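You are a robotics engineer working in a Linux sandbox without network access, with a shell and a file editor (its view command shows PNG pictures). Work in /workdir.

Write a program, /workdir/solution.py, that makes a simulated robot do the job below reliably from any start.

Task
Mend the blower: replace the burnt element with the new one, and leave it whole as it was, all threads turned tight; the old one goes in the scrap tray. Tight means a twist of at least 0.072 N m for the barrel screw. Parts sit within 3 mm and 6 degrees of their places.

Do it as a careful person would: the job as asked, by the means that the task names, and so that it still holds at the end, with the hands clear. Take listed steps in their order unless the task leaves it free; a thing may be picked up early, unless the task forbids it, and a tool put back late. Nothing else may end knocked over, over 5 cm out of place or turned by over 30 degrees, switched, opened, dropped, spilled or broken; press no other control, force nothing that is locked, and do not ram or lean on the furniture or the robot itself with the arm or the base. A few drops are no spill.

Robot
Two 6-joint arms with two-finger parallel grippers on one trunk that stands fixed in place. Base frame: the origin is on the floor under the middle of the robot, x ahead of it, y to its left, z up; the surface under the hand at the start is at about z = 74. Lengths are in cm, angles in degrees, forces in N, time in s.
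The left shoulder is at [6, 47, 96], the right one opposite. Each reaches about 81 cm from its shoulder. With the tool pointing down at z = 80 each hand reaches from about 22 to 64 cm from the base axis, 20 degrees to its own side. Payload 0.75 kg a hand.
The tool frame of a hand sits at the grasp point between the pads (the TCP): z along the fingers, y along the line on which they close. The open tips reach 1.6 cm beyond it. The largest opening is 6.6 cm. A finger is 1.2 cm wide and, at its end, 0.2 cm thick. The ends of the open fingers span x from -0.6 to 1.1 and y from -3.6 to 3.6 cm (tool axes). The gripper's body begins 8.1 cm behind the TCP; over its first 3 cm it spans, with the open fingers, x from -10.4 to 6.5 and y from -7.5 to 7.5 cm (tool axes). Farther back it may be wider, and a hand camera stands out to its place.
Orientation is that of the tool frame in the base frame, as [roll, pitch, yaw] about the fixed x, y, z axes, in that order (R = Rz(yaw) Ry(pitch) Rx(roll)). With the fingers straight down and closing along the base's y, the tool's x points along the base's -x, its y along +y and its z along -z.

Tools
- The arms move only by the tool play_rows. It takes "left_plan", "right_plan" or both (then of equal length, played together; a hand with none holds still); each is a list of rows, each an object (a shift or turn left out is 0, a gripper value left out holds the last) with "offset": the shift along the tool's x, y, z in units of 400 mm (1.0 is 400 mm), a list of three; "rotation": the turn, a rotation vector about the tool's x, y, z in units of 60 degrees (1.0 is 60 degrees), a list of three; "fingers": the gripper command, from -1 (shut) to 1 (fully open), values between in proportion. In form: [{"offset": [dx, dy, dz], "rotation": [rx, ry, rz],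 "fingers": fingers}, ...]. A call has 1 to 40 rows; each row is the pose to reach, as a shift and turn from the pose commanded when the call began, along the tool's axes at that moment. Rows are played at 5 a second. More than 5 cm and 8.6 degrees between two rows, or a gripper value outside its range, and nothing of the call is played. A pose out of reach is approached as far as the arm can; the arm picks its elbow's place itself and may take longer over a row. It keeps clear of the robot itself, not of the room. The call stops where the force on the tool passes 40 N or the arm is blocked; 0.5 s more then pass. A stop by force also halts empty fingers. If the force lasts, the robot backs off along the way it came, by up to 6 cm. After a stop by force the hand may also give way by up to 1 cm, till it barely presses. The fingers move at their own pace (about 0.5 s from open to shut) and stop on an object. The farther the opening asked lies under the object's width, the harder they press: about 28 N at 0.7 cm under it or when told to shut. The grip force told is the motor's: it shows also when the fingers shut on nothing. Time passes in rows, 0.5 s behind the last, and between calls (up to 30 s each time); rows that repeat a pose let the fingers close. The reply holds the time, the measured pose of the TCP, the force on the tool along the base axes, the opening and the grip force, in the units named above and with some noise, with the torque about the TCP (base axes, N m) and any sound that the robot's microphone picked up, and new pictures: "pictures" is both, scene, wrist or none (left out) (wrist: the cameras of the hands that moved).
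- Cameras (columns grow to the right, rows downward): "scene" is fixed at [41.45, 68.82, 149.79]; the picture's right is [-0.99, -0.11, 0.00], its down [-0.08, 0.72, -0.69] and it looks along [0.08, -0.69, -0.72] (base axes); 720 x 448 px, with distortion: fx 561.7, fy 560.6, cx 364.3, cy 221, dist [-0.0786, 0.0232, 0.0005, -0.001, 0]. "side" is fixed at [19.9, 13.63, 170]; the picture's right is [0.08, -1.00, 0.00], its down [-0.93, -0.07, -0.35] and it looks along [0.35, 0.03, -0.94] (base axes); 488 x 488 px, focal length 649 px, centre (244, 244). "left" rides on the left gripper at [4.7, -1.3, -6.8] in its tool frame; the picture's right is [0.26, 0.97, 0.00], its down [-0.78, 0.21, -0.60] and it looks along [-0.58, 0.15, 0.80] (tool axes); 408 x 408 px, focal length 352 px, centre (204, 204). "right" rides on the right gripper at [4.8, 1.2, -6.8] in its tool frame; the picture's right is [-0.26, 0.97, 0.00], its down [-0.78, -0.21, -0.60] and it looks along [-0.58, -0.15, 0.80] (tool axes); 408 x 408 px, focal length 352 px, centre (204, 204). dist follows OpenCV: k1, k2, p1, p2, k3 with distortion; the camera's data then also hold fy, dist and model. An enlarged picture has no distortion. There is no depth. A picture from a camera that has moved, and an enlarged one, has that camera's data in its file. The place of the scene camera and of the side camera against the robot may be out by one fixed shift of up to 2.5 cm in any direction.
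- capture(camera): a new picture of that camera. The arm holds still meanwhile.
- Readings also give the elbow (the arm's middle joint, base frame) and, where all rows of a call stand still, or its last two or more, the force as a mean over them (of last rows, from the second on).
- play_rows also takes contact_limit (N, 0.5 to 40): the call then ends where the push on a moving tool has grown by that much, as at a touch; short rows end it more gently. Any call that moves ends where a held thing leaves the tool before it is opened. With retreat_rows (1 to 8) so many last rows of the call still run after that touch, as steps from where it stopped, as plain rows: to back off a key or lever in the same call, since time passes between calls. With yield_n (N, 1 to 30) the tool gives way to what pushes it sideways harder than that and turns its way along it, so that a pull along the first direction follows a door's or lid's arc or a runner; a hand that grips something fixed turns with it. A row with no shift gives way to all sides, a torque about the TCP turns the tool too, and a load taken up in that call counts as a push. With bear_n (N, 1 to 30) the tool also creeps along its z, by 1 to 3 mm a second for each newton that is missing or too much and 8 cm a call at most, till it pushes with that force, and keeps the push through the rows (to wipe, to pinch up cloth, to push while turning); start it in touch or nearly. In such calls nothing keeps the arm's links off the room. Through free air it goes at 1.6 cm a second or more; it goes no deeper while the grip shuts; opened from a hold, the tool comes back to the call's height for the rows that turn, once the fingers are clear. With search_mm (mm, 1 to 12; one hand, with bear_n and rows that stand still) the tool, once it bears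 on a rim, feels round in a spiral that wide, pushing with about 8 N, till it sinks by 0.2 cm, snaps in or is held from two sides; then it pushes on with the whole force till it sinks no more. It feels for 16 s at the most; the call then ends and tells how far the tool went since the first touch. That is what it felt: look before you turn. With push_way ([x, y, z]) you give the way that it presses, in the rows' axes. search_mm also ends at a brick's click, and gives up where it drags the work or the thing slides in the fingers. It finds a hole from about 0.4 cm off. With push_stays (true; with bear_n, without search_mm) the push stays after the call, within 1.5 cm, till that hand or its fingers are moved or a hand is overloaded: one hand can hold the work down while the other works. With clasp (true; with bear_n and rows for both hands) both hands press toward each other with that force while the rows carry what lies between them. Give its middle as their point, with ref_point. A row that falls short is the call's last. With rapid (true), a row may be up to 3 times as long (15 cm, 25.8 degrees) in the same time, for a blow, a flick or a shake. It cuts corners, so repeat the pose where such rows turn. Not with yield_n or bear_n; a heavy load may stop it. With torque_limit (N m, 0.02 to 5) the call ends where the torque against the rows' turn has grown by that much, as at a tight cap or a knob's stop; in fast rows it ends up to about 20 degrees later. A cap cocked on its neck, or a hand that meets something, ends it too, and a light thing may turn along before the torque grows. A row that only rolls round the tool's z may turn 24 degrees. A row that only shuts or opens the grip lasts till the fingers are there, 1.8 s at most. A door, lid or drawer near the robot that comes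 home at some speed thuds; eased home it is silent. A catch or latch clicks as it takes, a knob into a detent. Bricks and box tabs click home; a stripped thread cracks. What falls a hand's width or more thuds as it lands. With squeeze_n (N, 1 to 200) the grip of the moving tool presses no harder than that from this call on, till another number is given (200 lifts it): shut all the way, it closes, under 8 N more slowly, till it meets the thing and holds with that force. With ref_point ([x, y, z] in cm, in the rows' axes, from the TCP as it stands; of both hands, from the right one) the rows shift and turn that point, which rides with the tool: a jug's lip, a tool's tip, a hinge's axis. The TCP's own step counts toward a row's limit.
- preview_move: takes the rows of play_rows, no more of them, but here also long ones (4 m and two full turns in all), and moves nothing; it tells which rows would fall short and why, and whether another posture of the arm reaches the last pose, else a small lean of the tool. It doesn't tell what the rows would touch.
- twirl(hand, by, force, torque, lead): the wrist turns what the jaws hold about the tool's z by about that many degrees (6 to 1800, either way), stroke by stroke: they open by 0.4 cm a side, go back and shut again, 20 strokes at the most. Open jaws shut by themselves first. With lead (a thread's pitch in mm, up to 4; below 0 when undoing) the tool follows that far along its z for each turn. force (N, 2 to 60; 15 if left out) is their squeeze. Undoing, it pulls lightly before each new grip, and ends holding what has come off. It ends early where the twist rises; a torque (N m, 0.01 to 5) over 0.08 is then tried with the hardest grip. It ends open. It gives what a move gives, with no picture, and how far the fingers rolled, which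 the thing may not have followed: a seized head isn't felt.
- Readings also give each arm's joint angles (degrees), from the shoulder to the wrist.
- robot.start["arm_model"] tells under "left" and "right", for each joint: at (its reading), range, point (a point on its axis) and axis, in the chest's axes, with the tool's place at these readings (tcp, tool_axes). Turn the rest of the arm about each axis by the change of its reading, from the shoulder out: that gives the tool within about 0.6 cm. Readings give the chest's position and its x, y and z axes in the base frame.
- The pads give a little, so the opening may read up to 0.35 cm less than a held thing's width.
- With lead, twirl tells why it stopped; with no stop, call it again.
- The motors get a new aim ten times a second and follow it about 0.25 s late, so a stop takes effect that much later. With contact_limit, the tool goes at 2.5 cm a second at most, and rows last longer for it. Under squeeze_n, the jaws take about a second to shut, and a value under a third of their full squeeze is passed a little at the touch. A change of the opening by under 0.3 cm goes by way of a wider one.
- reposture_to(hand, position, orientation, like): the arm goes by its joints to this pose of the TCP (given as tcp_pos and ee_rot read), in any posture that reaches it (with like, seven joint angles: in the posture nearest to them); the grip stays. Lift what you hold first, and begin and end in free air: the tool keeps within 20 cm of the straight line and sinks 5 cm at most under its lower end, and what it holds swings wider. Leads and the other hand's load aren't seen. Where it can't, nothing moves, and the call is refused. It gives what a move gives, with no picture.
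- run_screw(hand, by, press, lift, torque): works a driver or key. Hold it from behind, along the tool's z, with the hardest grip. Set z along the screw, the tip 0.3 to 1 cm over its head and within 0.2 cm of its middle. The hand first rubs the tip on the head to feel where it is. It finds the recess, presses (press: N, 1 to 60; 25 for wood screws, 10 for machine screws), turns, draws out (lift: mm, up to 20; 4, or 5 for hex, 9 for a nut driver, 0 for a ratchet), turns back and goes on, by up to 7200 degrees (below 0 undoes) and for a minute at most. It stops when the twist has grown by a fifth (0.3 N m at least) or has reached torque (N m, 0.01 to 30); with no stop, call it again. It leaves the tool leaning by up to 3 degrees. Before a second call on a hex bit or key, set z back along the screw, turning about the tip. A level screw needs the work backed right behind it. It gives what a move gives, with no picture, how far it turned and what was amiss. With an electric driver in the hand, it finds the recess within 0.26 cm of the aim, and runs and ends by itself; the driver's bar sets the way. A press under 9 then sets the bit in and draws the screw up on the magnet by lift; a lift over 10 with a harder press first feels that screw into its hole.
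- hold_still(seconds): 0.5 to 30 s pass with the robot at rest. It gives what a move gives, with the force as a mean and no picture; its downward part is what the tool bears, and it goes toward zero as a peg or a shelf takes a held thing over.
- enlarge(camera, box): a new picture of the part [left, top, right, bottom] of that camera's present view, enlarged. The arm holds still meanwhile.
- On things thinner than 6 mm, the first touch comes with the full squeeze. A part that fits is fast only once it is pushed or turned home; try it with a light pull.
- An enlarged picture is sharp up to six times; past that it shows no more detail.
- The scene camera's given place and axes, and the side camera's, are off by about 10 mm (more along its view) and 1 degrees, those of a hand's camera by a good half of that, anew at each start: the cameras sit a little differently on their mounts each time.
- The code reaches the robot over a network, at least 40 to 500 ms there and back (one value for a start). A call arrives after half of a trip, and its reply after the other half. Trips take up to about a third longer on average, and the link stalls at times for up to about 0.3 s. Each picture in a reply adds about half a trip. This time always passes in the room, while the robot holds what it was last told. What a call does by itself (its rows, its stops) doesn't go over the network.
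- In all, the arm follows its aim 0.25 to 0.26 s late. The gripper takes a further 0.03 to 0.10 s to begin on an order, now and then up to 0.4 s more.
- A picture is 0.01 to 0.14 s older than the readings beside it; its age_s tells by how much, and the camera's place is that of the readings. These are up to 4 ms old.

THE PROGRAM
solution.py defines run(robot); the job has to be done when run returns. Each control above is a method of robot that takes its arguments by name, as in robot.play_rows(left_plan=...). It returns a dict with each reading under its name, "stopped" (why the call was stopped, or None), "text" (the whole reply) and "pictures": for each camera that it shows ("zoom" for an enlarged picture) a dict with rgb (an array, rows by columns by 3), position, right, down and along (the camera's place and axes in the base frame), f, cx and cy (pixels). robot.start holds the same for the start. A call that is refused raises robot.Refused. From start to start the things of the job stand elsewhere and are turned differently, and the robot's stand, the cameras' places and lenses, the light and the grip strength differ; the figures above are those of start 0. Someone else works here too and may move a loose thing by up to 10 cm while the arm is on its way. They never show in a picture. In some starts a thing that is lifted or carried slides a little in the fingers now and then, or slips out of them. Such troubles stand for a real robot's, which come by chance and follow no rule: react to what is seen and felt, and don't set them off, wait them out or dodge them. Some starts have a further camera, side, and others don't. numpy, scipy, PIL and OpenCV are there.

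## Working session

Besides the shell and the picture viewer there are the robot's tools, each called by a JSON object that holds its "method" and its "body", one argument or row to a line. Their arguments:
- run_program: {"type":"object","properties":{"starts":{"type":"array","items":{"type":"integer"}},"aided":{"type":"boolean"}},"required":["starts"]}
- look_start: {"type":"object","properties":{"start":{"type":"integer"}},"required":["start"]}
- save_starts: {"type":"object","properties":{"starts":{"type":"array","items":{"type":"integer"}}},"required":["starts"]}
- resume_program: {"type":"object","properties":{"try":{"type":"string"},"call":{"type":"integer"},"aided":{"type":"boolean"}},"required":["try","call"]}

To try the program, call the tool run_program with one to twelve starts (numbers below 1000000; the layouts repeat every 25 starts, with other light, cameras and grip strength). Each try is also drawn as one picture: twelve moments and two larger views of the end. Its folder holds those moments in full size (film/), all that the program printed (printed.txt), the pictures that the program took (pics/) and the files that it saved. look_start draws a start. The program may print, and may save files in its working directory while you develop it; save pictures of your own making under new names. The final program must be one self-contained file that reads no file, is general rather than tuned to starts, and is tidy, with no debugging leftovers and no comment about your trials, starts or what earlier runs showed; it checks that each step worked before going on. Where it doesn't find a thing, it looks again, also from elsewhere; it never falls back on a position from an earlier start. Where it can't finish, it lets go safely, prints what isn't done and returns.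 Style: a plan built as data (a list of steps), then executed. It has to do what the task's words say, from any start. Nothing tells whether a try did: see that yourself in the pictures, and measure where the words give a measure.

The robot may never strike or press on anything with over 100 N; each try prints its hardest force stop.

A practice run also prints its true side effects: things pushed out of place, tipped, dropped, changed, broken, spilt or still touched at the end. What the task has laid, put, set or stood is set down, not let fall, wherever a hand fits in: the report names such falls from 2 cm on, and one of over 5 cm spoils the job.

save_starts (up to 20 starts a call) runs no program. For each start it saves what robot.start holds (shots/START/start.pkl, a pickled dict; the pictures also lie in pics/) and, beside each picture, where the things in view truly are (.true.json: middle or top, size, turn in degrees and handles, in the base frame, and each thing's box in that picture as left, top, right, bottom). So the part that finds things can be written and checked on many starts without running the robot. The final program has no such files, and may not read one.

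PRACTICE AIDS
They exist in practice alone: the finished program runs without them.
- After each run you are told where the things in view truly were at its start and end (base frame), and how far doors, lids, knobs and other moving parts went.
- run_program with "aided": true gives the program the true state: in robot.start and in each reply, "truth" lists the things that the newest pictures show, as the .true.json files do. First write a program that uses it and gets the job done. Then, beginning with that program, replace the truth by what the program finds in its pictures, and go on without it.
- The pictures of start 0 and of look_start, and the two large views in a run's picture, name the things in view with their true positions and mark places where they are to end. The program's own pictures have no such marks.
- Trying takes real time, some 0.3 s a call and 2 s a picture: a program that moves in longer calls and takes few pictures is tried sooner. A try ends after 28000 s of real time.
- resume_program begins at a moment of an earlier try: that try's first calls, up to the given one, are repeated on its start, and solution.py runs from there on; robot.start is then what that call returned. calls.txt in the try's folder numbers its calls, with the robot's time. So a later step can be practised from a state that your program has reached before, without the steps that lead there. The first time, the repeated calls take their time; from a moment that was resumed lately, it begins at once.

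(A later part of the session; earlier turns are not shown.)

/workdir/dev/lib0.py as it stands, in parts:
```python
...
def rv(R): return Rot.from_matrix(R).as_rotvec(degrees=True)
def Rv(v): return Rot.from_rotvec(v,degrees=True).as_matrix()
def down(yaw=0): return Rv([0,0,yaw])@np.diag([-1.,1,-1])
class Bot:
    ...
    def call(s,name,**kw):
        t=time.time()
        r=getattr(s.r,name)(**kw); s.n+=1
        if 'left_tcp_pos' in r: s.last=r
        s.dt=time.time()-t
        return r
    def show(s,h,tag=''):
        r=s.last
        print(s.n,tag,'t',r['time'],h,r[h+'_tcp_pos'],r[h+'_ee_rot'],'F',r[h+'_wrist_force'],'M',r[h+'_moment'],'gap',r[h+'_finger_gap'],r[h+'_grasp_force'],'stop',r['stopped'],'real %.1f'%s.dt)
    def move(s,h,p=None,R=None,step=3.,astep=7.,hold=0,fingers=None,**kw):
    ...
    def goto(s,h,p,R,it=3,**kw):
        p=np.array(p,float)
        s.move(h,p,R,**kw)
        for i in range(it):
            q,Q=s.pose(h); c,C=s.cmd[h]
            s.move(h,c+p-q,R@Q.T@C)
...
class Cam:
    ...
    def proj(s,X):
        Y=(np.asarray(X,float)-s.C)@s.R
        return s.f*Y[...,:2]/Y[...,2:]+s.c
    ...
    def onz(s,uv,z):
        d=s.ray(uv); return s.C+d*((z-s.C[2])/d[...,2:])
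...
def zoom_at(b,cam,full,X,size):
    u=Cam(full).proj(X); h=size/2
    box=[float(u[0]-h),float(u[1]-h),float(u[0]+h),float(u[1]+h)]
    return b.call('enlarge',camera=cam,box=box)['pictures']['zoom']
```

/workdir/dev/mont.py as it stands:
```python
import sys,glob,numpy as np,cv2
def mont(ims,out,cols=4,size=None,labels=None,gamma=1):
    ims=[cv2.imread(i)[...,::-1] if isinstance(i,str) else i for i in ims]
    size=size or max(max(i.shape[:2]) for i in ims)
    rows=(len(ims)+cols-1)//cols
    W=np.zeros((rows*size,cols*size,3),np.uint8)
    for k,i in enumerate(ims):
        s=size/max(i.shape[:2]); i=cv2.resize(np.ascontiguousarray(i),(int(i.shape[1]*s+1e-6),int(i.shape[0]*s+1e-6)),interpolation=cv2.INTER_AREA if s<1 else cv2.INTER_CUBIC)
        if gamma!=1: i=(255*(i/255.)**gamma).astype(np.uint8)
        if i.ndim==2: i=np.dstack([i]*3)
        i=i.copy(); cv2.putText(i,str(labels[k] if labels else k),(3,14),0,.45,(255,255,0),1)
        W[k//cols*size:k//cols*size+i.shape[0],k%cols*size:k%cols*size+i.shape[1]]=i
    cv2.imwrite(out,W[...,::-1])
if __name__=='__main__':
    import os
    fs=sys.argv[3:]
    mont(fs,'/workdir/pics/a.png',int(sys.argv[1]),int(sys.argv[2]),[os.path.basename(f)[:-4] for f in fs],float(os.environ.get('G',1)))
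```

View /workdir/pics/a.png

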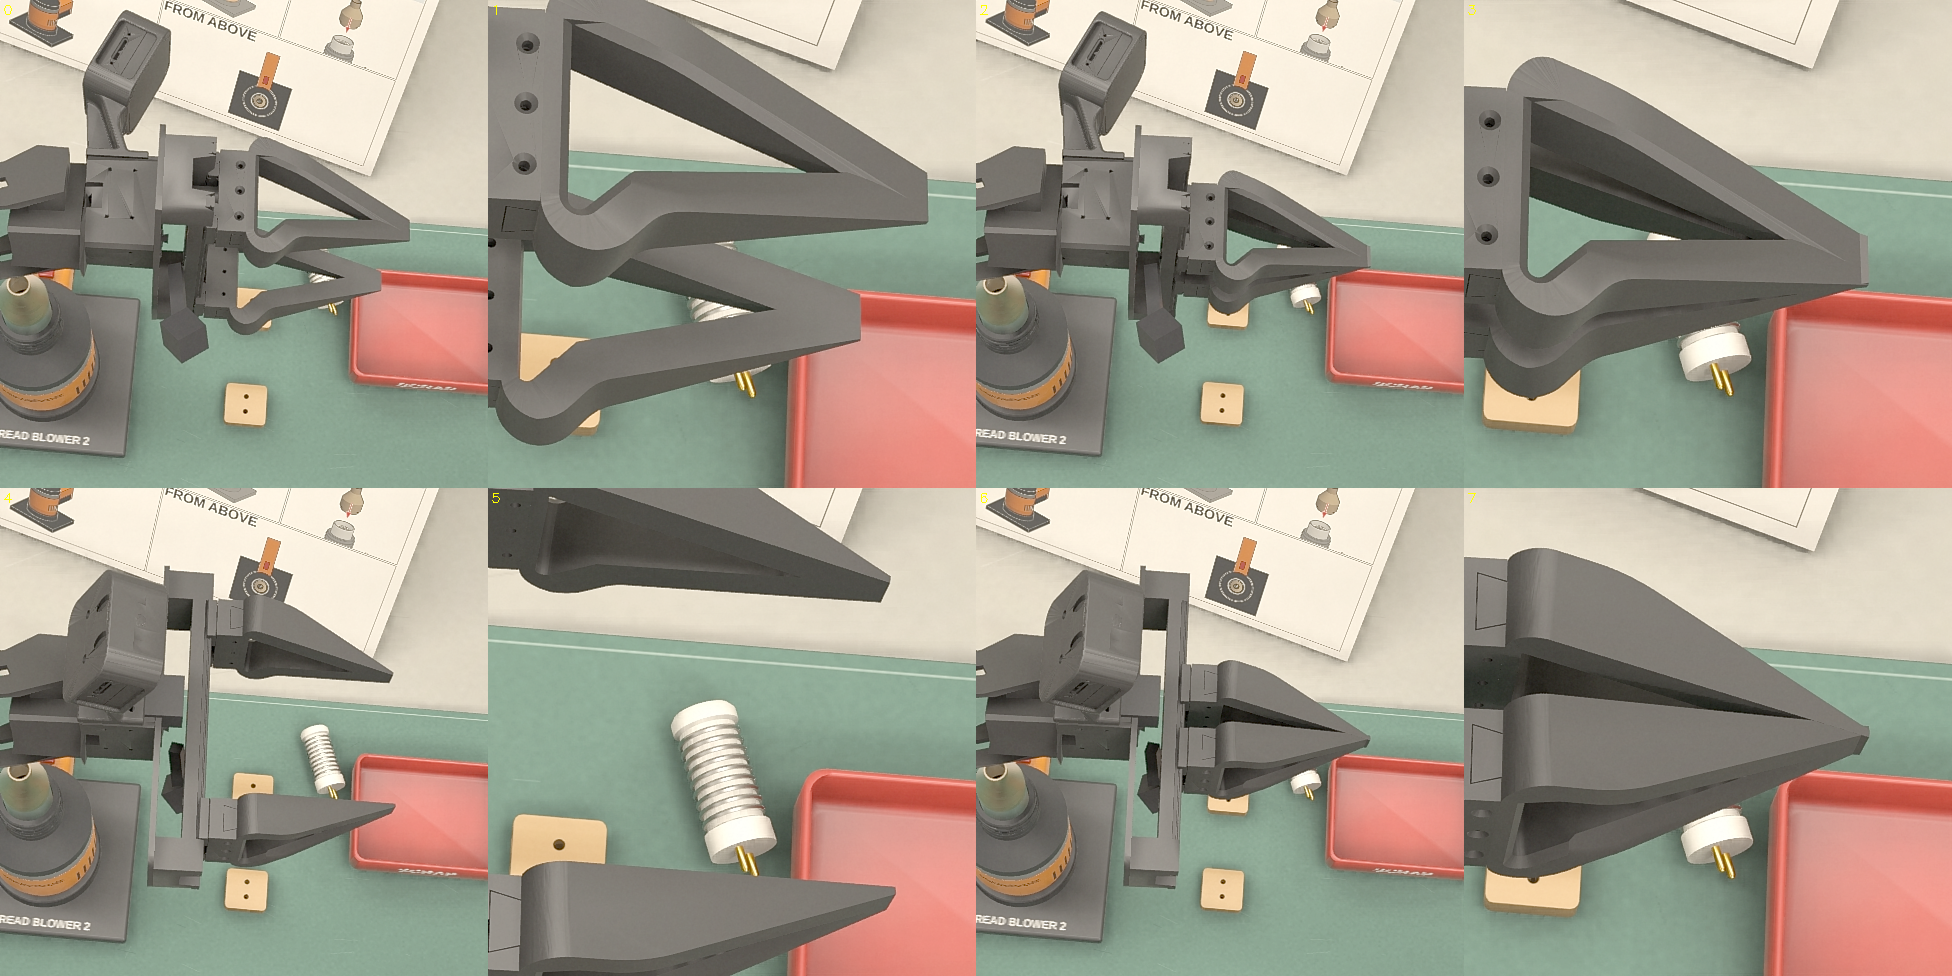

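View /workdir/pics/b.png

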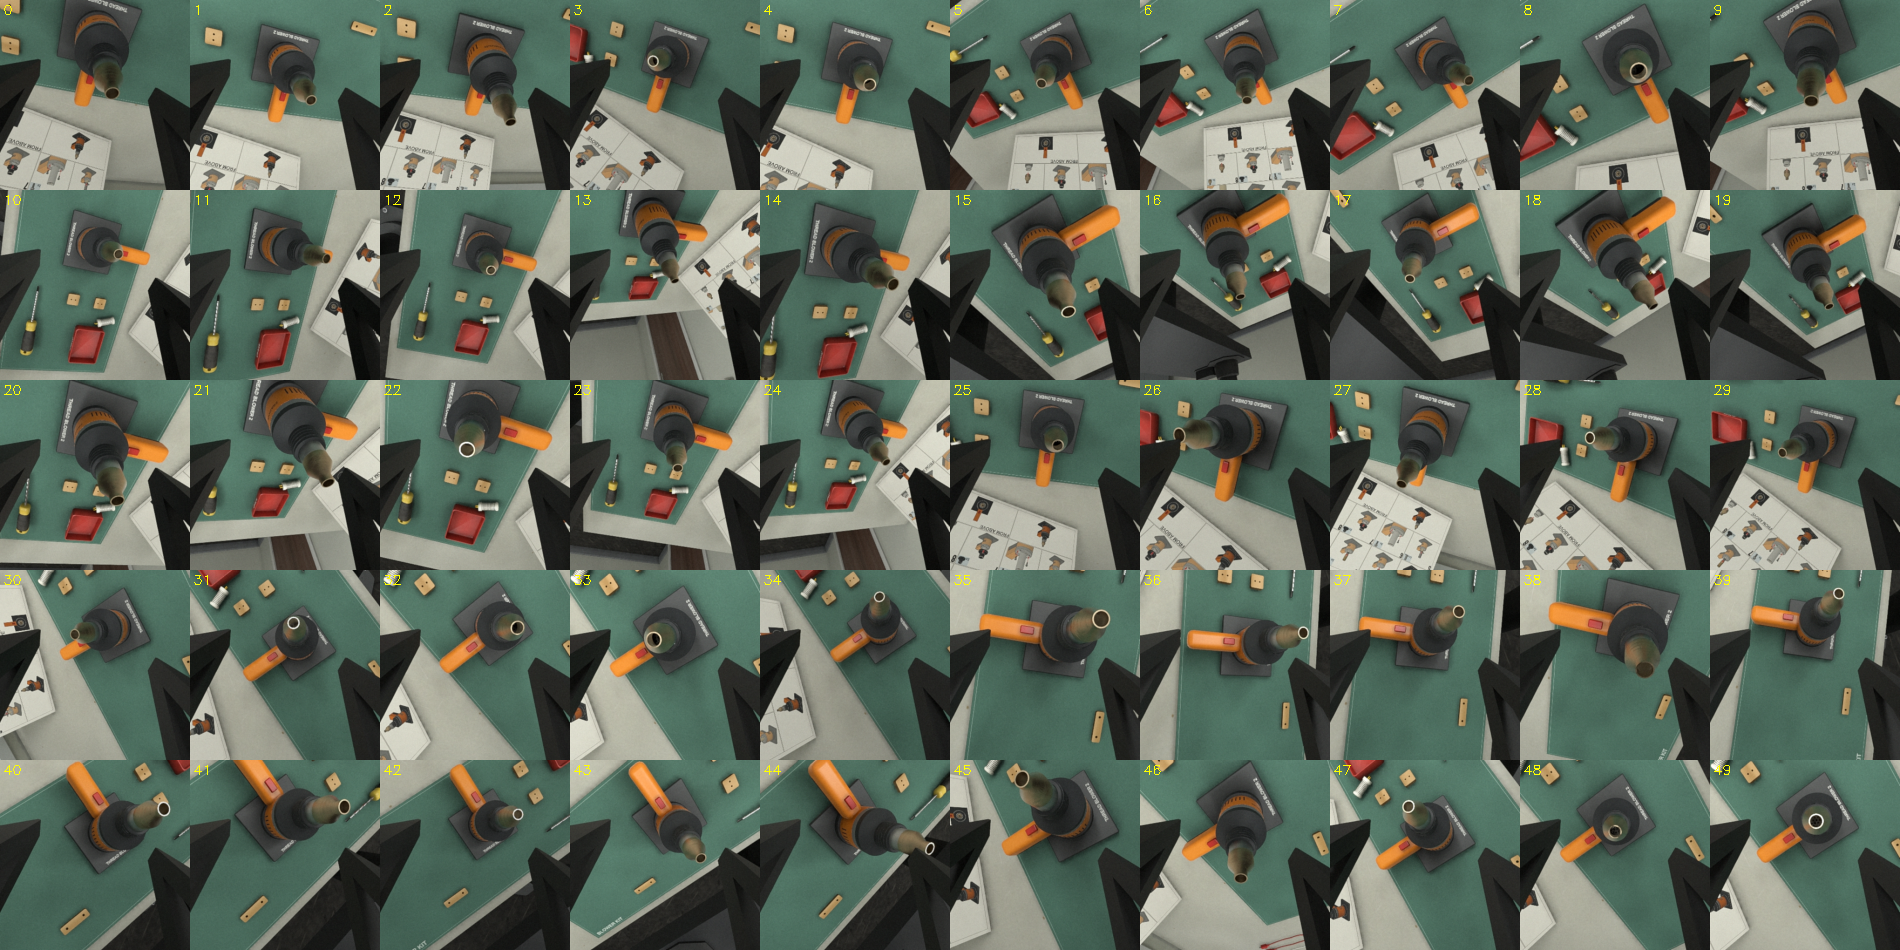

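```bash
cd /workdir; cat > dev/rect.py <<'E'
import sys,json; sys.path.insert(0,'/workdir/dev')
from lib0 import *
from mont import *
def load(f):
    p=json.load(open(f[:-4]+'.json')); p['rgb']=cv2.imread(f)[...,::-1].copy(); return p
def rect(cam,o,ex,ey,w,h,s=40,grid=1,lab=True):
    # plane picture: origin o at centre, ex to the right, ey up
    u,v=np.meshgrid((np.arange(int(w*s))+.5)/s-w/2,h/2-(np.arange(int(h*s))+.5)/s)
    uv=cam.proj(np.array(o)+u[...,None]*np.array(ex)+v[...,None]*np.array(ey)).astype(np.float32)-.5
    im=cv2.remap(np.ascontiguousarray(cam.rgb),uv[...,0],uv[...,1],cv2.INTER_CUBIC)
    if grid:
      for a in np.arange(-int(w/2/grid),int(w/2/grid)+1)*grid:
        for b in np.arange(-int(h/2/grid),int(h/2/grid)+1)*grid:
            cv2.circle(im,(int((a+w/2)*s),int((h/2-b)*s)),1 if (a or b) else 3,(255,255,0) if a and b else (255,0,0),-1)
    return im
E
python3 -c "
import sys; sys.path.insert(0,'dev')
from rect import *
c=Cam(load('runs/003_start0/pics/009_zoom.png'))
print('nozzle top',c.onz([188,178],95.7))
for z in (75.7,76.1): print(z,[c.onz(u,z) for u in ([107,179],[386,199],[361,455],[73,428])])
print('switch',[c.onz(u,82.5) for u in ([225,122],[249,122],[246,166],[221,165])])
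print('handle',[c.onz(u,82.2) for u in ([218,15],[280,15],[250,5],[202,160],[275,165])])
print('guard',[c.onz(u,85.3) for u in ([120,250],[306,262],[210,343])])
c=Cam(load('runs/003_start0/pics/010_zoom.png'))
print('blocks',[c.onz(u,75.9) for u in ([106,190],[104,220],[93,398],[90,430],[64,162],[152,168],[147,250],[58,243])])
print('line',c.onz([300,22],74.9))
print('elem',[c.onz(u,76.05) for u in ([238,66],[275,194],[286,220],[241,190],[304,175])])
c=Cam(load('shots/0/pics/000_side.png'))
print('bar',[c.onz(u,75.9) for u in ([35,352],[83,355],[82,367],[35,364],[45,359],[73,361])])
print('mat',[c.onz(u,74.9) for u in ([472,448],[470,441],[0,409],[200,201],[350,211])])
"
python3 dev/mont.py 3 488 runs/003_start0/pics/011_zoom.png runs/003_start0/pics/008_zoom.png runs/003_start0/pics/012_zoom.png
```

```text
nozzle top [46.04 24.55 95.7 ]
75.7 [array([52.7 , 31.57, 75.7 ]), array([52.75, 17.39, 75.7 ]), array([39.63, 17.5 , 75.7 ]), array([39.84, 31.52, 75.7 ])]
76.1 [array([52.56, 31.49, 76.1 ]), array([52.61, 17.37, 76.1 ]), array([39.55, 17.49, 76.1 ]), array([39.76, 31.44, 76.1 ])]
switch [array([53.64, 25.07, 82.5 ]), array([53.73, 23.93, 82.5 ]), array([51.5 , 23.83, 82.5 ]), array([51.46, 25.01, 82.5 ])]
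handle [array([59.29, 26.07, 82.2 ]), array([59.53, 23.06, 82.2 ]), array([59.94, 24.57, 82.2 ]), array([51.74, 25.98, 82.2 ]), array([51.77, 22.51, 82.2 ])]
guard [array([46.04, 28.71, 85.3 ]), array([46.14, 20.33, 85.3 ]), array([42.08, 24.19, 85.3 ])]
blocks [array([53.16,  8.26, 75.9 ]), array([51.97,  8.27, 75.9 ]), array([45.06,  8.32, 75.9 ]), array([43.85,  8.36, 75.9 ]), array([54.16,  9.9 , 75.9 ]), array([54.18,  6.57, 75.9 ]), array([50.91,  6.61, 75.9 ]), array([50.92,  9.94, 75.9 ])]
line [61.06  1.   74.9 ]
elem [array([58.54,  3.48, 76.05]), array([53.46,  1.91, 76.05]), array([52.46,  1.47, 76.05]), array([53.51,  3.2 , 76.05]), array([54.3 ,  0.84, 76.05])]
bar [array([35.48, 45.4 , 75.9 ]), array([35.6 , 38.36, 75.9 ]), array([33.86, 38.22, 75.9 ]), array([33.75, 45.07, 75.9 ]), array([34.58, 43.76, 75.9 ]), array([34.62, 39.66, 75.9 ])]
mat [array([ 27.15, -17.81,  74.9 ]), array([ 28.08, -17.57,  74.9 ]), array([27.17, 49.16, 74.9 ]), array([61.74, 24.02, 74.9 ]), array([61.9 ,  0.04, 74.9 ])]
```

View /workdir/pics/a.png

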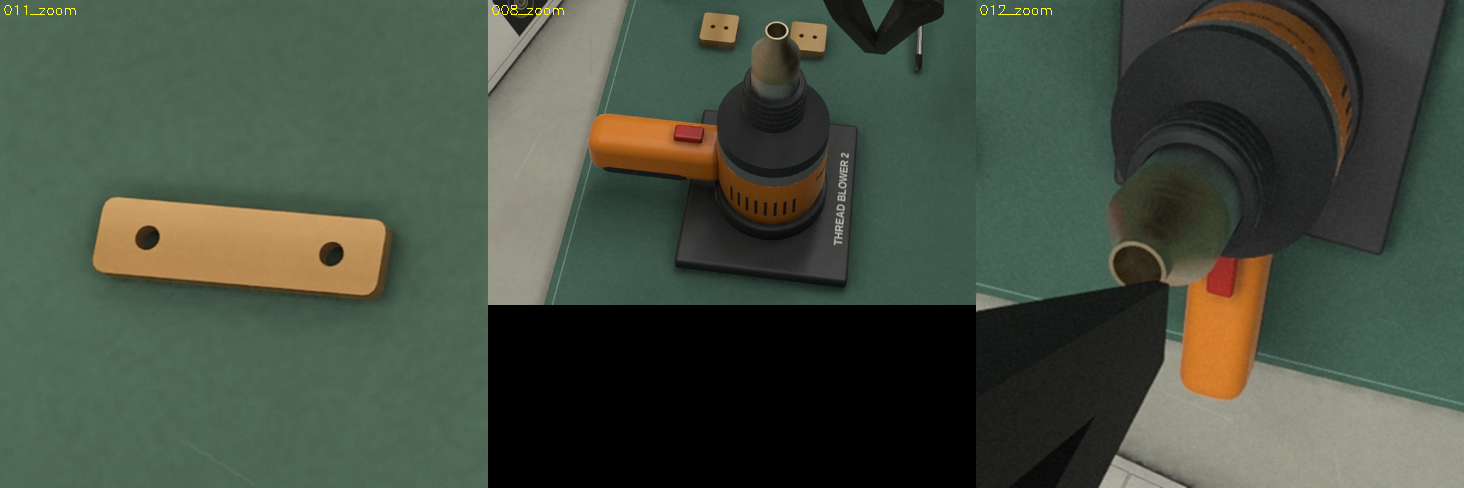

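```bash
cd /workdir; cat > dev/sfm.py <<'E'
import sys; sys.path.insert(0,'/workdir/dev')
from rect import *
from scipy.optimize import least_squares
from scipy.sparse import lil_matrix
def sfm(D,maskfn=None,ang=25):
    cams=[Cam(d[1]) for d in D]
    sift=cv2.SIFT_create(contrastThreshold=0.015)
    g=[cv2.cvtColor(c.rgb,cv2.COLOR_RGB2GRAY) for c in cams]
    mask=(np.percentile(g,85,axis=0)>55).astype(np.uint8); mask=cv2.erode(mask,np.ones((9,9)))
    K=[sift.detectAndCompute(x,mask) for x in g]
    P=[np.array([k.pt for k in kk[0]])+.25 for kk in K]
    par={}
    def find(a):
        while par.setdefault(a,a)!=a: a=par[a]
        return a
    bf=cv2.BFMatcher()
    for i in range(len(D)):
      for j in range(i):
        m=[a for a,b in bf.knnMatch(K[i][1],K[j][1],2) if a.distance<.72*b.distance]
        if len(m)<12: continue
        a=P[i][[x.queryIdx for x in m]]; b=P[j][[x.trainIdx for x in m]]
        Km=np.array([[352.2,0,204],[0,352.2,204],[0,0,1]])
        E,inl=cv2.findEssentialMat(a,b,Km,cv2.RANSAC,.999,.8)
        if inl is None or inl.sum()<12: continue
        for x,k in zip(m,inl.ravel()):
            if k: par[find((i,x.queryIdx))]=find((j,x.trainIdx))
    T={}
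    for a in list(par): T.setdefault(find(a),[]).append(a)
    T=[t for t in T.values() if len(t)>=3 and len({a[0] for a in t})==len(t)]
    X=[];obs=[]
    for t in T:
        A=np.zeros((3,3));b=np.zeros(3)
        for i,k in t:
            d=cams[i].ray(P[i][k]); M=np.eye(3)-np.outer(d,d); A+=M;b+=M@cams[i].C
        if np.linalg.eigvalsh(A)[0]<.01: continue
        x=np.linalg.solve(A,b)
        if x[2]<68 or x[2]>102 or max(np.linalg.norm(cams[i].proj(x)-P[i][k]) for i,k in t)>40: continue
        for i,k in t: obs.append((i,len(X),*P[i][k]))
        X.append(x)
    obs=np.array(obs);X=np.array(X); print(len(X),len(obs),np.bincount(obs[:,0].astype(int),minlength=len(D)))
    ci=obs[:,0].astype(int);pi=obs[:,1].astype(int);n=len(D)
    C=np.array([c.C for c in cams]);R=np.array([c.R for c in cams]);C0=C.copy();R0=R.copy()
    import scipy.sparse as sp, scipy.sparse.linalg as spl
    for it in range(40):
        Y=np.einsum('ni,nij->nj',X[pi]-C[ci],R[ci]); uv=352.2*Y[:,:2]/Y[:,2:]+204; r=obs[:,2:]-uv
        e=np.linalg.norm(r,axis=1); sc=max(.5,10*.75**it); w=1/(1+(e/sc)**2)
        Jp=np.zeros((len(r),2,3));Jp[:,0,0]=Jp[:,1,1]=352.2/Y[:,2];Jp[:,:,2]=-352.2*Y[:,:2]/Y[:,2:]**2
        JX=np.einsum('nab,ncb->nac',Jp,R[ci]); Jw=np.cross(JX,(X[pi]-C[ci])[:,None,:])
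        J=np.concatenate([-JX,Jw,JX],2)*w[:,None,None]**.5
        cols=np.concatenate([ci[:,None]*6+np.arange(6),6*n+pi[:,None]*3+np.arange(3)],1)
        J=sp.csr_matrix((J.ravel(),(np.repeat(np.arange(2*len(r)),9),np.repeat(cols,2,0).ravel())),shape=(2*len(r),6*n+3*len(X)))
        pw=np.r_[np.tile([.01]*3+[2]*3,n),np.full(3*len(X),1e-3)]
        pr=np.r_[np.c_[C0-C,Rot.from_matrix(R0@R.transpose(0,2,1)).as_rotvec()].ravel(),np.zeros(3*len(X))]
        d=spl.spsolve((J.T@J+sp.diags(pw)).tocsc(),J.T@(r*w[:,None]**.5).ravel()+pw*pr)
        dc=d[:6*n].reshape(n,6);C=C+dc[:,:3];R=Rot.from_rotvec(dc[:,3:]).as_matrix()@R;X=X+d[6*n:].reshape(-1,3)
    print('median',np.median(e),(e<1).mean())
    return C,R,X,np.bincount(ci[e<1],minlength=n)
if __name__=='__main__':
    D=pickle.load(open(sys.argv[1],'rb'))
    C,R,X,cnt=sfm(D); pickle.dump((C,R,X,cnt),open(sys.argv[1][:-4]+'_sfm.pkl','wb'))
    for d,c,r,k in zip(D,C,R,cnt):
        m=Cam(d[1]); print(k,c-m.C,rv(r@m.R.T),rv(m.R.T@r),d[0].get('left_joint angles'))
E
time python3 dev/sfm.py runs/006_start0/views.pkl
```

```text
638 3491 [121  86 147 141  74 144 144 123  73 142  61  78  62  99  81  40  38  38  43  38  70  78  63  73  90 136 108 127 114 154  62  52  35  39  50  23  19  27  12  30  37  32  31  12  14  67  31  54  37
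  41]
median 0.2667472411957209 0.8100830707533658
108 [-0.37  0.25 -0.07] [-1.22 -0.08  0.33] [ 0.27 -0.8  -0.94] [36.8, 20.7, 0.0, 68.5, -2.8, 96.3, 36.7]
74 [-0.51  0.45 -0.32] [-1.16 -0.04  0.51] [ 0.33 -0.82 -0.9 ] [39.5, 37.1, 0.0, 33.6, 1.6, 125.1, 40.2]
136 [-0.28  0.5   0.02] [-1.61  0.13  0.14] [ 0.55 -1.14 -1.01] [47.6, 20.1, 0.0, 69.2, -7.1, 97.7, 46.8]
125 [-0.21 -0.24 -0.3 ] [-0.43  0.26  1.  ] [ 0.2  -0.06 -1.1 ] [16.0, 26.1, 0.0, 47.8, 22.2, 118.6, 24.6]
62 [-0.54  0.26 -0.35] [-0.88  0.03  0.72] [ 0.31 -0.57 -0.94] [30.6, 37.8, 0.0, 33.1, 9.5, 125.2, 34.7]
120 [-0.27  0.08 -0.4 ] [-0.34 -0.08  0.59] [-0.32  0.   -0.6 ] [22.2, 19.3, 0.0, 57.0, 8.5, 115.7, -19.7]
115 [ 0.05  0.23 -0.12] [-0.84  0.07  0.34] [-0.35 -0.44 -0.71] [32.6, 1.9, 0.0, 83.6, 0.0, 96.6, -11.7]
111 [-0.3   0.7  -0.34] [-1.02  0.03  0.14] [-0.46 -0.73 -0.55] [45.5, 31.0, 0.0, 41.8, -10.2, 125.3, -3.8]
61 [-0.84  0.42 -0.29] [-0.46 -0.18  0.42] [-0.4  -0.17 -0.48] [31.1, 39.5, 0.0, 39.5, 2.1, 121.0, -13.3]
124 [-0.15  0.19  0.21] [-0.64  0.25  0.36] [-0.11 -0.33 -0.69] [29.5, 9.3, 0.0, 86.1, 1.6, 84.8, -14.9]
43 [ 0.28  0.58 -0.18] [-0.56  0.14 -0.35] [-0.57 -0.33  0.16] [45.6, 19.4, 0.0, 55.6, -21.6, 116.3, -51.0]
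67 [0.37 0.63 0.23] [-1.15  0.52 -0.56] [-1.15 -0.75 -0.15] [56.6, 4.9, 0.0, 86.2, -29.6, 98.4, -33.4]
47 [ 0.25  0.3  -0.28] [-0.17  0.04  0.01] [-0.15 -0.07 -0.04] [33.6, 18.8, 0.0, 51.6, -11.8, 119.4, -60.7]
86 [0.69 0.09 0.55] [0.02 0.1  0.61] [ 0.2   0.43 -0.4 ] [11.1, -24.2, 0.0, 115.8, 10.5, 67.2, -79.3]
60 [0.08 0.41 0.31] [-0.96  0.3  -0.37] [-0.94 -0.5  -0.16] [45.1, 4.7, 0.0, 94.4, -24.2, 83.5, -39.8]
24 [0.27 0.11 0.24] [0.01 0.04 0.23] [ 0.03  0.09 -0.21] [22.5, 8.1, 0.0, 90.1, -2.5, 73.6, -110.4]
27 [-0.06  0.12 -0.12] [ 0.43 -0.27  0.98] [ 0.68  0.71 -0.51] [4.3, 13.3, 0.0, 77.0, 18.3, 86.6, -130.5]
22 [-0.04  0.14  0.83] [-1.11 -3.23  0.22] [0.64 2.85 1.79] [19.9, 43.0, 0.0, 18.2, -0.6, 125.6, -115.3]
34 [0.22 0.27 0.24] [ 0.55 -0.    1.23] [ 0.95  0.58 -0.77] [0.6, -3.9, 0.0, 110.2, 26.1, 61.2, -142.3]
28 [-0.01  0.2  -0.18] [ 0.14 -0.65  0.88] [ 0.6   0.9  -0.19] [4.6, 3.8, 0.0, 88.3, 12.4, 79.8, -130.0]
54 [-0.08  0.32  0.14] [-0.58 -0.14  0.17] [-0.58  0.11 -0.2 ] [28.1, 3.7, 0.0, 95.6, -4.5, 77.3, -59.6]
65 [0.19 0.3  0.43] [-0.91  0.23  0.18] [-0.73 -0.11 -0.61] [32.0, -7.3, 0.0, 110.6, -5.2, 62.1, -53.3]
46 [-0.28  0.29 -0.1 ] [-0.06  0.04  0.2 ] [-0.06  0.05 -0.19] [28.9, 27.4, 0.0, 56.4, -2.9, 105.3, -61.1]
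52 [ 0.21  0.1  -0.02] [-0.06  0.01  0.41] [-0.06  0.23 -0.34] [22.1, 5.0, 0.0, 78.2, 1.5, 97.0, -66.8]
69 [0.67 0.17 0.39] [-0.84  0.28 -0.  ] [-0.68 -0.26 -0.5 ] [36.2, -19.3, 0.0, 106.4, -10.6, 78.9, -50.0]
122 [-0.5   0.26 -0.47] [-0.92 -0.06  0.63] [ 0.08 -0.6  -0.94] [30.0, 35.9, 0.0, 30.7, 7.3, 125.5, 26.3]
95 [-0.26 -0.42  0.2 ] [0.39 0.5  0.99] [ 0.01  0.73 -0.92] [7.0, 20.5, 0.0, 75.0, 27.3, 99.4, 0.1]
112 [ 0.16 -0.02  0.18] [-1.13  0.02  0.54] [ 0.1  -0.52 -1.14] [28.8, -6.8, 0.0, 101.0, 7.5, 77.9, 22.5]
104 [-0.35 -0.5  -0.09] [0.3  0.51 1.15] [-0.12  0.6  -1.14] [4.4, 23.7, 0.0, 63.8, 33.3, 110.9, 2.8]
132 [ 0.17 -0.37 -0.01] [-0.05  0.52  1.01] [ 0.1   0.41 -1.05] [7.9, 9.0, 0.0, 75.3, 26.8, 105.1, 5.4]
47 [ 0.47 -0.23  0.27] [-0.71  0.11  1.11] [ 0.23  0.07 -1.3 ] [15.5, -8.3, 0.0, 98.5, 26.6, 77.4, 51.8]
37 [-0.15 -0.53 -0.12] [-0.09  0.51  1.48] [ 0.25  0.35 -1.51] [8.7, 28.6, 0.0, 52.4, 36.7, 110.2, 54.9]
23 [-0.67 -0.28  0.88] [-1.57 -3.04  1.03] [-0.63 -3.01 -1.82] [20.3, 50.9, 0.0, 13.9, 25.8, 126.3, 70.5]
27 [-0.5  -0.08 -0.55] [-0.12  1.06  1.22] [ 0.51  1.08 -1.09] [17.1, 13.6, 0.0, 79.7, 25.0, 86.4, 54.5]
36 [-0.24 -0.63  1.07] [-0.14 -3.68  2.29] [-2.28 -3.17 -1.89] [3.4, 44.8, 0.0, 20.8, 46.0, 126.2, 64.2]
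14 [ 0.17 -0.25  0.09] [0.07 0.33 1.44] [ 0.06  0.43 -1.42] [9.6, 19.5, 0.0, 79.8, 33.5, 79.2, 87.4]
12 [ 0.18 -0.55  0.99] [ 0.36 -3.34  2.2 ] [ 0.45 -3.28 -2.27] [6.7, 51.6, 0.0, 20.2, 42.6, 116.1, 105.6]
19 [-0.27 -0.66 -0.11] [ 0.5  -0.02  1.83] [-0.08 -0.06 -1.89] [3.8, 25.0, 0.0, 63.0, 38.6, 97.6, 90.0]
10 [ 0.24 -0.71 -1.  ] [0.54 0.82 0.21] [-0.68  0.72  0.13] [26.6, 19.2, 0.0, 76.0, 8.2, 76.5, 110.8]
22 [ 0.11 -0.46 -0.13] [-0.04  0.14  1.65] [ 0.3   0.1  -1.63] [-1.0, 20.4, 0.0, 66.0, 39.2, 97.7, 86.5]
20 [0.58 0.03 0.34] [0.16 0.11 1.52] [ 0.2  -0.01 -1.52] [4.2, -1.3, 0.0, 106.0, 35.8, 56.7, 120.7]
24 [ 0.3  -0.01  0.21] [ 0.19 -0.07  1.55] [ 0.52  0.07 -1.47] [3.8, 8.5, 0.0, 93.1, 34.6, 71.4, 124.4]
22 [ 0.43 -0.25  0.14] [-0.1  -0.66  1.26] [ 0.82 -0.14 -1.16] [8.6, -1.4, 0.0, 90.4, 22.6, 70.6, 137.0]
10 [ 1.04  0.12 -2.02] [-0.71  2.04  0.3 ] [-1.16  1.8   0.43] [18.7, 39.9, 0.0, 27.5, 12.5, 108.1, 152.9]
9 [ 0.06 -0.21 -0.26] [0.03 0.29 1.31] [ 0.43  0.62 -1.11] [4.3, 35.0, 0.0, 53.2, 32.7, 95.2, 135.2]
56 [ 0.11 -0.3   0.37] [0.22 0.63 1.41] [-0.39  0.7  -1.34] [2.9, 9.0, 0.0, 96.9, 41.0, 77.8, 31.2]
26 [-0.33  0.05 -0.15] [-1.01 -0.36  0.41] [ 0.63 -0.46 -0.84] [38.9, 20.9, 0.0, 68.0, 0.3, 91.8, 79.2]
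38 [ 0.23 -0.56  0.19] [0.29 0.85 1.37] [-0.06  0.8  -1.43] [3.3, 15.3, 0.0, 78.8, 39.3, 97.3, 41.6]
24 [-0.09 -0.09 -0.09] [-0.83  0.08  1.13] [ 0.73 -0.08 -1.2 ] [21.9, 23.1, 0.0, 58.4, 19.2, 103.9, 64.1]
27 [-0.36 -0.13 -0.17] [-0.74 -0.19  1.09] [ 0.44 -0.31 -1.22] [18.0, 22.9, 0.0, 63.1, 23.1, 98.4, 59.0]
real	1m38.454s
user	1m43.597s
sys	0m1.182s
```

```bash
cd /workdir; cat > dev/kin0.py <<'E'
import sys; sys.path.insert(0,'/workdir/dev')
from lib0 import *
class Kin:
    def __init__(s,start,h):
        m=start['arm_model'][h]; k=[0,1,3,4,5,6]
        s.at=np.array(m['at'])[k]; s.pt=np.array(m['point'])[k]+[0,0,96]; a=np.array(m['axis'])[k]; s.ax=a/np.linalg.norm(a,axis=1)[:,None]
        s.tcp=np.array(m['tcp'])+[0,0,96]; U,_,V=np.linalg.svd(np.array(m['tool_axes']).T); s.R=U@V; s.h=h
    def fk(s,q,full=False):
        R=np.eye(3);t=np.zeros(3);P=[];A=[]
        for i in range(6):
            P.append(R@s.pt[i]+t);A.append(R@s.ax[i])
            Q=Rv(s.ax[i]*(q[i]-s.at[i])); t=t+R@(s.pt[i]-Q@s.pt[i]); R=R@Q
        p=R@s.tcp+t; R=R@s.R
        if full: return p,R,np.array(P),np.array(A)
        return p,R
    def jac(s,q):
        p,R,P,A=s.fk(q,True); return np.vstack([np.cross(A,p-P).T*np.pi/180,A.T])
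    def ik(s,p,R,q):
        q=np.array(q,float)
        for i in range(20):
            a,Q=s.fk(q); e=np.r_[p-a,rv(R@Q.T)]; J=s.jac(q); q+=np.linalg.solve(J.T@J+1e-5*np.eye(6),J.T@e)
        return q
    def q(s,r): return np.array(r[s.h+'_joint angles'])[[0,1,3,4,5,6]]
E
cat > dev/fit1.py <<'E'
import sys; sys.path.insert(0,'/workdir/dev')
from kin0 import *
from scipy.optimize import least_squares
D=pickle.load(open('runs/006_start0/views.pkl','rb')); C,R,X,cnt=pickle.load(open('runs/006_start0/views_sfm.pkl','rb'))
K=Kin(pickle.load(open('shots/0/start.pkl','rb')),'left')
Q=np.array([K.q(d[0]) for d in D]); cams=[Cam(d[1]) for d in D]
F=[K.fk(q,True) for q in Q]
print('fk err',np.std([f[0]-d[0]['left_tcp_pos'] for f,d in zip(F,D)],0),np.mean([f[0]-d[0]['left_tcp_pos'] for f,d in zip(F,D)],0))
print('cam in tool',np.mean([f[1].T@(c.C-f[0]) for f,c in zip(F,cams)],0),np.std([f[1].T@(c.C-f[0]) for f,c in zip(F,cams)],0))
def grav(f):
    p,Rt,P,A=f
    ms=[(.8,(P[1]+P[2])/2,1),(.7,(P[2]+P[4])/2,3),(.15,P[4],4),(.7,p+Rt@[-1.5,0,-11],5)]
    return np.array([sum(m*9.81*A[j]@np.cross(x-P[j],[0,0,-1])/100 for m,x,l in ms if l>=j) for j in range(6)])
G=np.array([grav(f) for f in F])
def res(x,full=False):
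    o=[]
    for i,(f,c) in enumerate(zip(F,cams)):
        p,Rt,P,A=f; dq=x[:6]+x[19:25]*G[i]
        w=dq@A+Rt@x[9:12]+x[15:18]; t=np.radians(dq)@np.cross(A,c.C-P)+Rt@x[6:9]+x[12:15]+np.cross(np.radians(x[15:18]),c.C-[45,24,84])+x[18]*(c.C-[45,24,84])
        o.append(np.r_[C[i]-c.C-t,rv(R[i]@c.R.T)-w])
    o=np.array(o)
    if full: return o
    return np.r_[(o*[10,10,10,5,5,5]*np.minimum(1,cnt/50)[:,None]).ravel(),x[:18]*.1,x[19:]*.3]
x=least_squares(res,np.zeros(25),loss='cauchy').x
print(x[:6],x[6:12],x[12:19],x[19:])
for i,o in enumerate(res(x,True)):
    p,Rt,P,A=F[i]; J=np.vstack([np.cross(A,cams[i].C-P).T*np.pi/180,A.T])
    print(i,cnt[i],o,np.linalg.solve(J,o),G[i])
E
python3 dev/fit1.py
```

```text
fk err [0.02 0.02 0.03] [ 0. -0. -0.]
cam in tool [ 4.72 -1.25 -6.67] [0.06 0.05 0.05]
[ 0.33  0.45 -2.22 -0.01 -2.09  0.42] [ 0.32 -0.16  0.43  0.42  0.29 -0.71] [-1.38  1.02  1.25  0.51  1.64 -0.47 -0.03] [-0.   -0.    0.46 -0.28 -0.68 -0.28]
0 108 [-0.02 -0.01  0.01 -0.03 -0.07  0.06] [ 0.02 -0.06  0.07 -0.01 -0.08  0.09] [ 0.    6.65  3.55  0.09  0.02 -0.01]
1 74 [-0.03  0.05 -0.02 -0.04  0.01  0.02] [-0.03 -0.31  0.61  0.03 -0.31 -0.01] [ 0.    7.61  3.24  0.05 -0.09 -0.02]
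2 136 [ 0.03  0.05 -0.01 -0.07 -0.05  0.04] [-0.07 -0.1   0.16  0.01 -0.15 -0.02] [ 0.    6.57  3.53  0.15 -0.01 -0.02]
3 125 [ 0.03  0.02 -0.01 -0.03  0.05 -0.03] [-0.04  0.07 -0.08  0.05  0.07 -0.03] [ 0.    6.89  3.34 -0.17 -0.03  0.03]
4 62 [-0.01  0.09 -0.01 -0.07  0.05 -0.01] [-0.1  -0.25  0.49  0.04 -0.21 -0.13] [ 0.    7.67  3.25 -0.03 -0.09 -0.  ]
5 120 [-0.12  0.03 -0.1  -0.08 -0.2   0.01] [ 0.03 -0.47  0.87 -0.04 -0.61 -0.06] [ 0.    6.37  3.4  -0.12 -0.03  0.02]
6 115 [-0.08  0.06 -0.12 -0.06 -0.14 -0.  ] [ 0.01 -0.28  0.55 -0.02 -0.42 -0.  ] [ 0.    4.93  3.6  -0.02  0.08  0.  ]
7 111 [-0.03  0.02 -0.04 -0.04 -0.02  0.04] [-0.   -0.19  0.4   0.07 -0.24  0.11] [ 0.    7.21  3.28  0.09 -0.09 -0.02]
8 61 [-0.12  0.   -0.01 -0.05 -0.22 -0.01] [ 0.08 -0.54  0.91 -0.06 -0.6   0.04] [ 0.    7.88  3.35 -0.04 -0.12  0.01]
9 124 [ 0.03 -0.02  0.15  0.05  0.07 -0.02] [ 0.01  0.07 -0.38 -0.02  0.39  0.  ] [ 0.    5.67  3.61 -0.04  0.1   0.  ]
10 43 [ 0.12 -0.07  0.06  0.13  0.22 -0.06] [-0.05  0.46 -0.78 -0.05  0.5  -0.33] [ 0.    6.33  3.35  0.13 -0.04 -0.01]
11 67 [ 0.06 -0.03  0.09  0.09  0.1   0.03] [-0.06  0.16 -0.36  0.01  0.27 -0.19] [ 0.    5.14  3.52  0.26 -0.02 -0.03]
12 47 [ 0.09 -0.11  0.05  0.13  0.26  0.02] [ 0.04  0.56 -0.91 -0.02  0.64 -0.07] [ 0.    6.2   3.27  0.03 -0.05  0.  ]
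13 86 [ 0.   -0.02  0.01  0.07 -0.03 -0.03] [ 0.08  0.   -0.02 -0.09 -0.01  0.06] [ 0.    2.46  3.77 -0.2   0.24 -0.03]
14 60 [-0.02 -0.07  0.11  0.12  0.02  0.05] [ 0.11  0.09 -0.29 -0.04  0.34  0.03] [ 0.    5.15  3.54  0.18  0.04 -0.03]
15 24 [ 0.19 -0.1   0.08  0.07  0.37 -0.07] [ 0.    0.51 -0.87  0.09  0.72 -0.12] [ 0.    5.48  3.55 -0.07  0.05 -0.01]
16 27 [-0.16  0.14 -0.07 -0.32 -0.24  0.07] [-0.26 -0.48  0.84  0.32 -0.53 -0.38] [ 0.    5.93  3.5  -0.27 -0.03 -0.03]
17 22 [ 0.18 -0.06  1.27 -1.4  -2.63 -0.02] [-0.12  3.35 -9.45  0.48  3.14  0.07] [ 0.    7.73  2.98 -0.08 -0.12  0.01]
18 34 [-0.12  0.09 -0.27 -0.34 -0.13  0.03] [-0.28 -0.12  0.71  0.59 -0.49 -0.71] [ 0.    4.21  3.47 -0.3   0.03 -0.05]
19 28 [-0.34  0.18 -0.31 -0.52 -0.45  0.09] [-0.39 -0.87  1.73  0.58 -1.26 -0.62] [ 0.    5.07  3.55 -0.21  0.02 -0.03]
20 54 [-0.12  0.05 -0.06 -0.16 -0.16 -0.03] [-0.   -0.32  0.48  0.06 -0.39 -0.02] [ 0.    5.08  3.57 -0.04  0.09 -0.01]
21 65 [-0.01  0.07  0.01 -0.12  0.03  0.04] [-0.15 -0.11  0.09  0.15 -0.03 -0.14] [ 0.    4.05  3.65 -0.03  0.21 -0.03]
22 46 [ 0.08 -0.11  0.15  0.11  0.08 -0.02] [ 0.08  0.43 -0.96 -0.06  0.65  0.02] [ 0.    7.12  3.46 -0.06 -0.05  0.01]
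23 52 [-0.01 -0.05  0.08  0.02  0.01  0.05] [ 0.07  0.06 -0.21 -0.01  0.18  0.13] [ 0.    5.18  3.54 -0.11  0.04  0.  ]
24 69 [0.03 0.   0.05 0.04 0.04 0.04] [-0.04  0.08 -0.16 -0.    0.14 -0.03] [ 0.    2.92  3.74  0.03  0.21 -0.03]
25 122 [-0.08  0.12 -0.07 -0.05 -0.03 -0.  ] [-0.08 -0.89  1.76 -0.06 -0.9  -0.22] [ 0.    7.49  3.2  -0.02 -0.04  0.  ]
26 95 [ 0.09 -0.12  0.14  0.16  0.06 -0.08] [ 0.18  0.23 -0.65 -0.08  0.38  0.33] [ 0.    6.54  3.46 -0.28 -0.06  0.05]
27 112 [-0.05 -0.   -0.14 -0.11 -0.14  0.03] [ 0.03 -0.13  0.41  0.03 -0.46  0.  ] [ 0.    4.15  3.7  -0.04  0.18  0.02]
28 104 [-0.04 -0.06 -0.03  0.05 -0.11 -0.01] [ 0.09 -0.12  0.2  -0.08 -0.2  -0.04] [ 0.    6.78  3.43 -0.33 -0.08  0.06]
29 132 [ 0.09 -0.03  0.03  0.01  0.09 -0.06] [ 0.04  0.25 -0.37  0.02  0.2   0.08] [ 0.    5.53  3.51 -0.27  0.01  0.04]
30 47 [-0.02 -0.01 -0.07 -0.03 -0.06 -0.03] [ 0.02 -0.04  0.18  0.03 -0.18 -0.1 ] [ 0.    4.03  3.73 -0.19  0.17  0.04]
31 37 [ 0.07 -0.06  0.04  0.09  0.08  0.01] [ 0.07  0.28 -0.54  0.01  0.24  0.28] [ 0.    7.16  3.42 -0.29 -0.03  0.02]
32 23 [-0.   -0.09  1.16 -0.82 -3.03 -0.17] [  0.16   6.69 -16.39   1.77   5.97   3.4 ] [ 0.    8.28  3.11 -0.12 -0.05  0.  ]
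33 27 [-0.43  0.12 -0.63  0.35  0.96  0.03] [ 0.02 -0.46  1.9  -0.04 -0.4  -0.13] [ 0.    6.05  3.59 -0.18  0.05  0.03]
34 36 [ 0.1   0.07  1.26  0.25 -4.21  0.72] [-0.1   2.71 -9.01  0.59  1.21  2.19] [ 0.    7.95  3.1  -0.28  0.01  0.03]
35 14 [ 0.23 -0.03 -0.01  0.05  0.31 -0.08] [-0.02  0.59 -0.89 -0.06  0.56  0.27] [ 0.    6.5   3.51 -0.24  0.    0.  ]
36 12 [ 0.68 -0.04  1.18  0.54 -3.6   0.51] [  0.09   6.57 -15.77   0.88   4.01   4.5 ] [ 0.    8.42  3.22 -0.28 -0.04 -0.02]
37 19 [-0.26 -0.21 -0.01  0.38 -0.27  0.18] [ 0.33 -0.75  1.06 -0.41 -0.75  0.04] [ 0.    6.93  3.47 -0.3  -0.04 -0.01]
38 10 [ 0.4  -0.71 -1.11  1.4   1.39 -0.45] [ 0.7   2.47 -2.04 -0.73  1.37  0.52] [0.   6.53 3.57 0.01 0.05 0.01]
39 22 [-0.08  0.07 -0.05 -0.18 -0.12  0.  ] [-0.12 -0.23  0.52  0.15 -0.25 -0.35] [ 0.    6.55  3.48 -0.31 -0.02 -0.  ]
40 20 [ 0.11  0.01 -0.12 -0.12  0.21 -0.1 ] [-0.09  0.33 -0.17  0.18  0.16 -0.18] [ 0.    4.58  3.58 -0.24  0.09 -0.01]
41 24 [ 0.    0.09 -0.03 -0.26 -0.   -0.05] [-0.2   0.03  0.1   0.32  0.05 -0.34] [ 0.    5.46  3.49 -0.27 -0.01 -0.03]
42 22 [-0.17 -0.13 -0.08  0.05 -0.23  0.01] [ 0.29 -0.37  0.63 -0.13 -0.56  0.09] [ 0.    4.67  3.67 -0.17  0.13 -0.01]
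43 10 [ 1.2   0.21 -1.68 -0.35  2.8  -0.52] [-1.01  6.34 -8.66  1.76  4.95  0.14] [ 0.    7.77  3.22 -0.07 -0.04 -0.01]
44 9 [ 0.29  0.08 -0.08 -0.41  0.39 -0.21] [-0.21  1.05 -1.57  0.46  0.96  0.13] [ 0.    7.64  3.42 -0.27 -0.09 -0.04]
45 56 [ 0.05  0.02  0.02 -0.02  0.08 -0.03] [-0.03  0.12 -0.19 -0.01  0.16  0.05] [ 0.    5.5   3.47 -0.33 -0.    0.05]
46 26 [-0.05 -0.14 -0.16  0.37 -0.16  0.06] [ 0.29  0.15  0.02 -0.39 -0.06  0.34] [ 0.    6.65  3.54  0.1   0.01 -0.  ]
47 38 [ 0.22 -0.11  0.09  0.13  0.27 -0.11] [ 0.15  0.56 -0.99 -0.04  0.52  0.49] [ 0.    6.1   3.48 -0.34 -0.05  0.04]
48 24 [ 0.1   0.08  0.08 -0.16  0.13  0.08] [-0.18  0.18 -0.38  0.21  0.27  0.01] [ 0.    6.78  3.48 -0.11 -0.01  0.01]
49 27 [-0.13  0.09 -0.06 -0.24 -0.24 -0.07] [-0.08 -0.48  0.88  0.1  -0.59 -0.41] [ 0.    6.81  3.53 -0.16  0.01  0.02]
```

```bash
cd /workdir; cat >> dev/lib0.py <<'E'
def brief(b,names=None):
    r=b.last
    for t in r.get('truth',[]):
        if 'centre' in t and (names is None or any(n in t['name'] for n in names)): print('     ',t['name'],t['centre'],t.get('size'),t.get('yaw'),t.get('tilt'),t.get('foot_top_z'))
def extra(b):
    L=[l for l in b.last['text'].split('\n') if not l.startswith(('time:','left_','right_','chest','left joints','right joints'))]
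    if L: print('   TEXT',L)
E
cat > solution.py <<'E'
import sys,os; sys.path.insert(0,'/workdir/dev')
from lib0 import *
def run(robot):
    b=Bot(robot); h='left'
    side=robot.start['pictures']['side']
    b.move('right',[30,-25,108],down(0))
    b.goto(h,[45.6,24.3,99],down(0),it=1); b.show(h)
    b.goto(h,[45.6,24.3,93.6],down(0),it=1,pictures='wrist'); b.show(h)
    b.move(h,fingers=-1,hold=5,squeeze_n=20,pictures='wrist'); b.show(h); extra(b)
    p=b.cmd[h][0]
    for dz in (.3,.6,.9,1.2,1.6,2,3):
        b.move(h,p+[0,0,dz],hold=2,pictures='both' if dz in(1.2,3) else 'none'); b.show(h); extra(b); brief(b,['nozzle','hand blower'])
    zoom_at(b,'scene',robot.start['pictures']['scene'],[45.5,24,92],100)
    b.call('enlarge',camera='left',box=[100,0,340,240])
E
```

```text
(no output)
```

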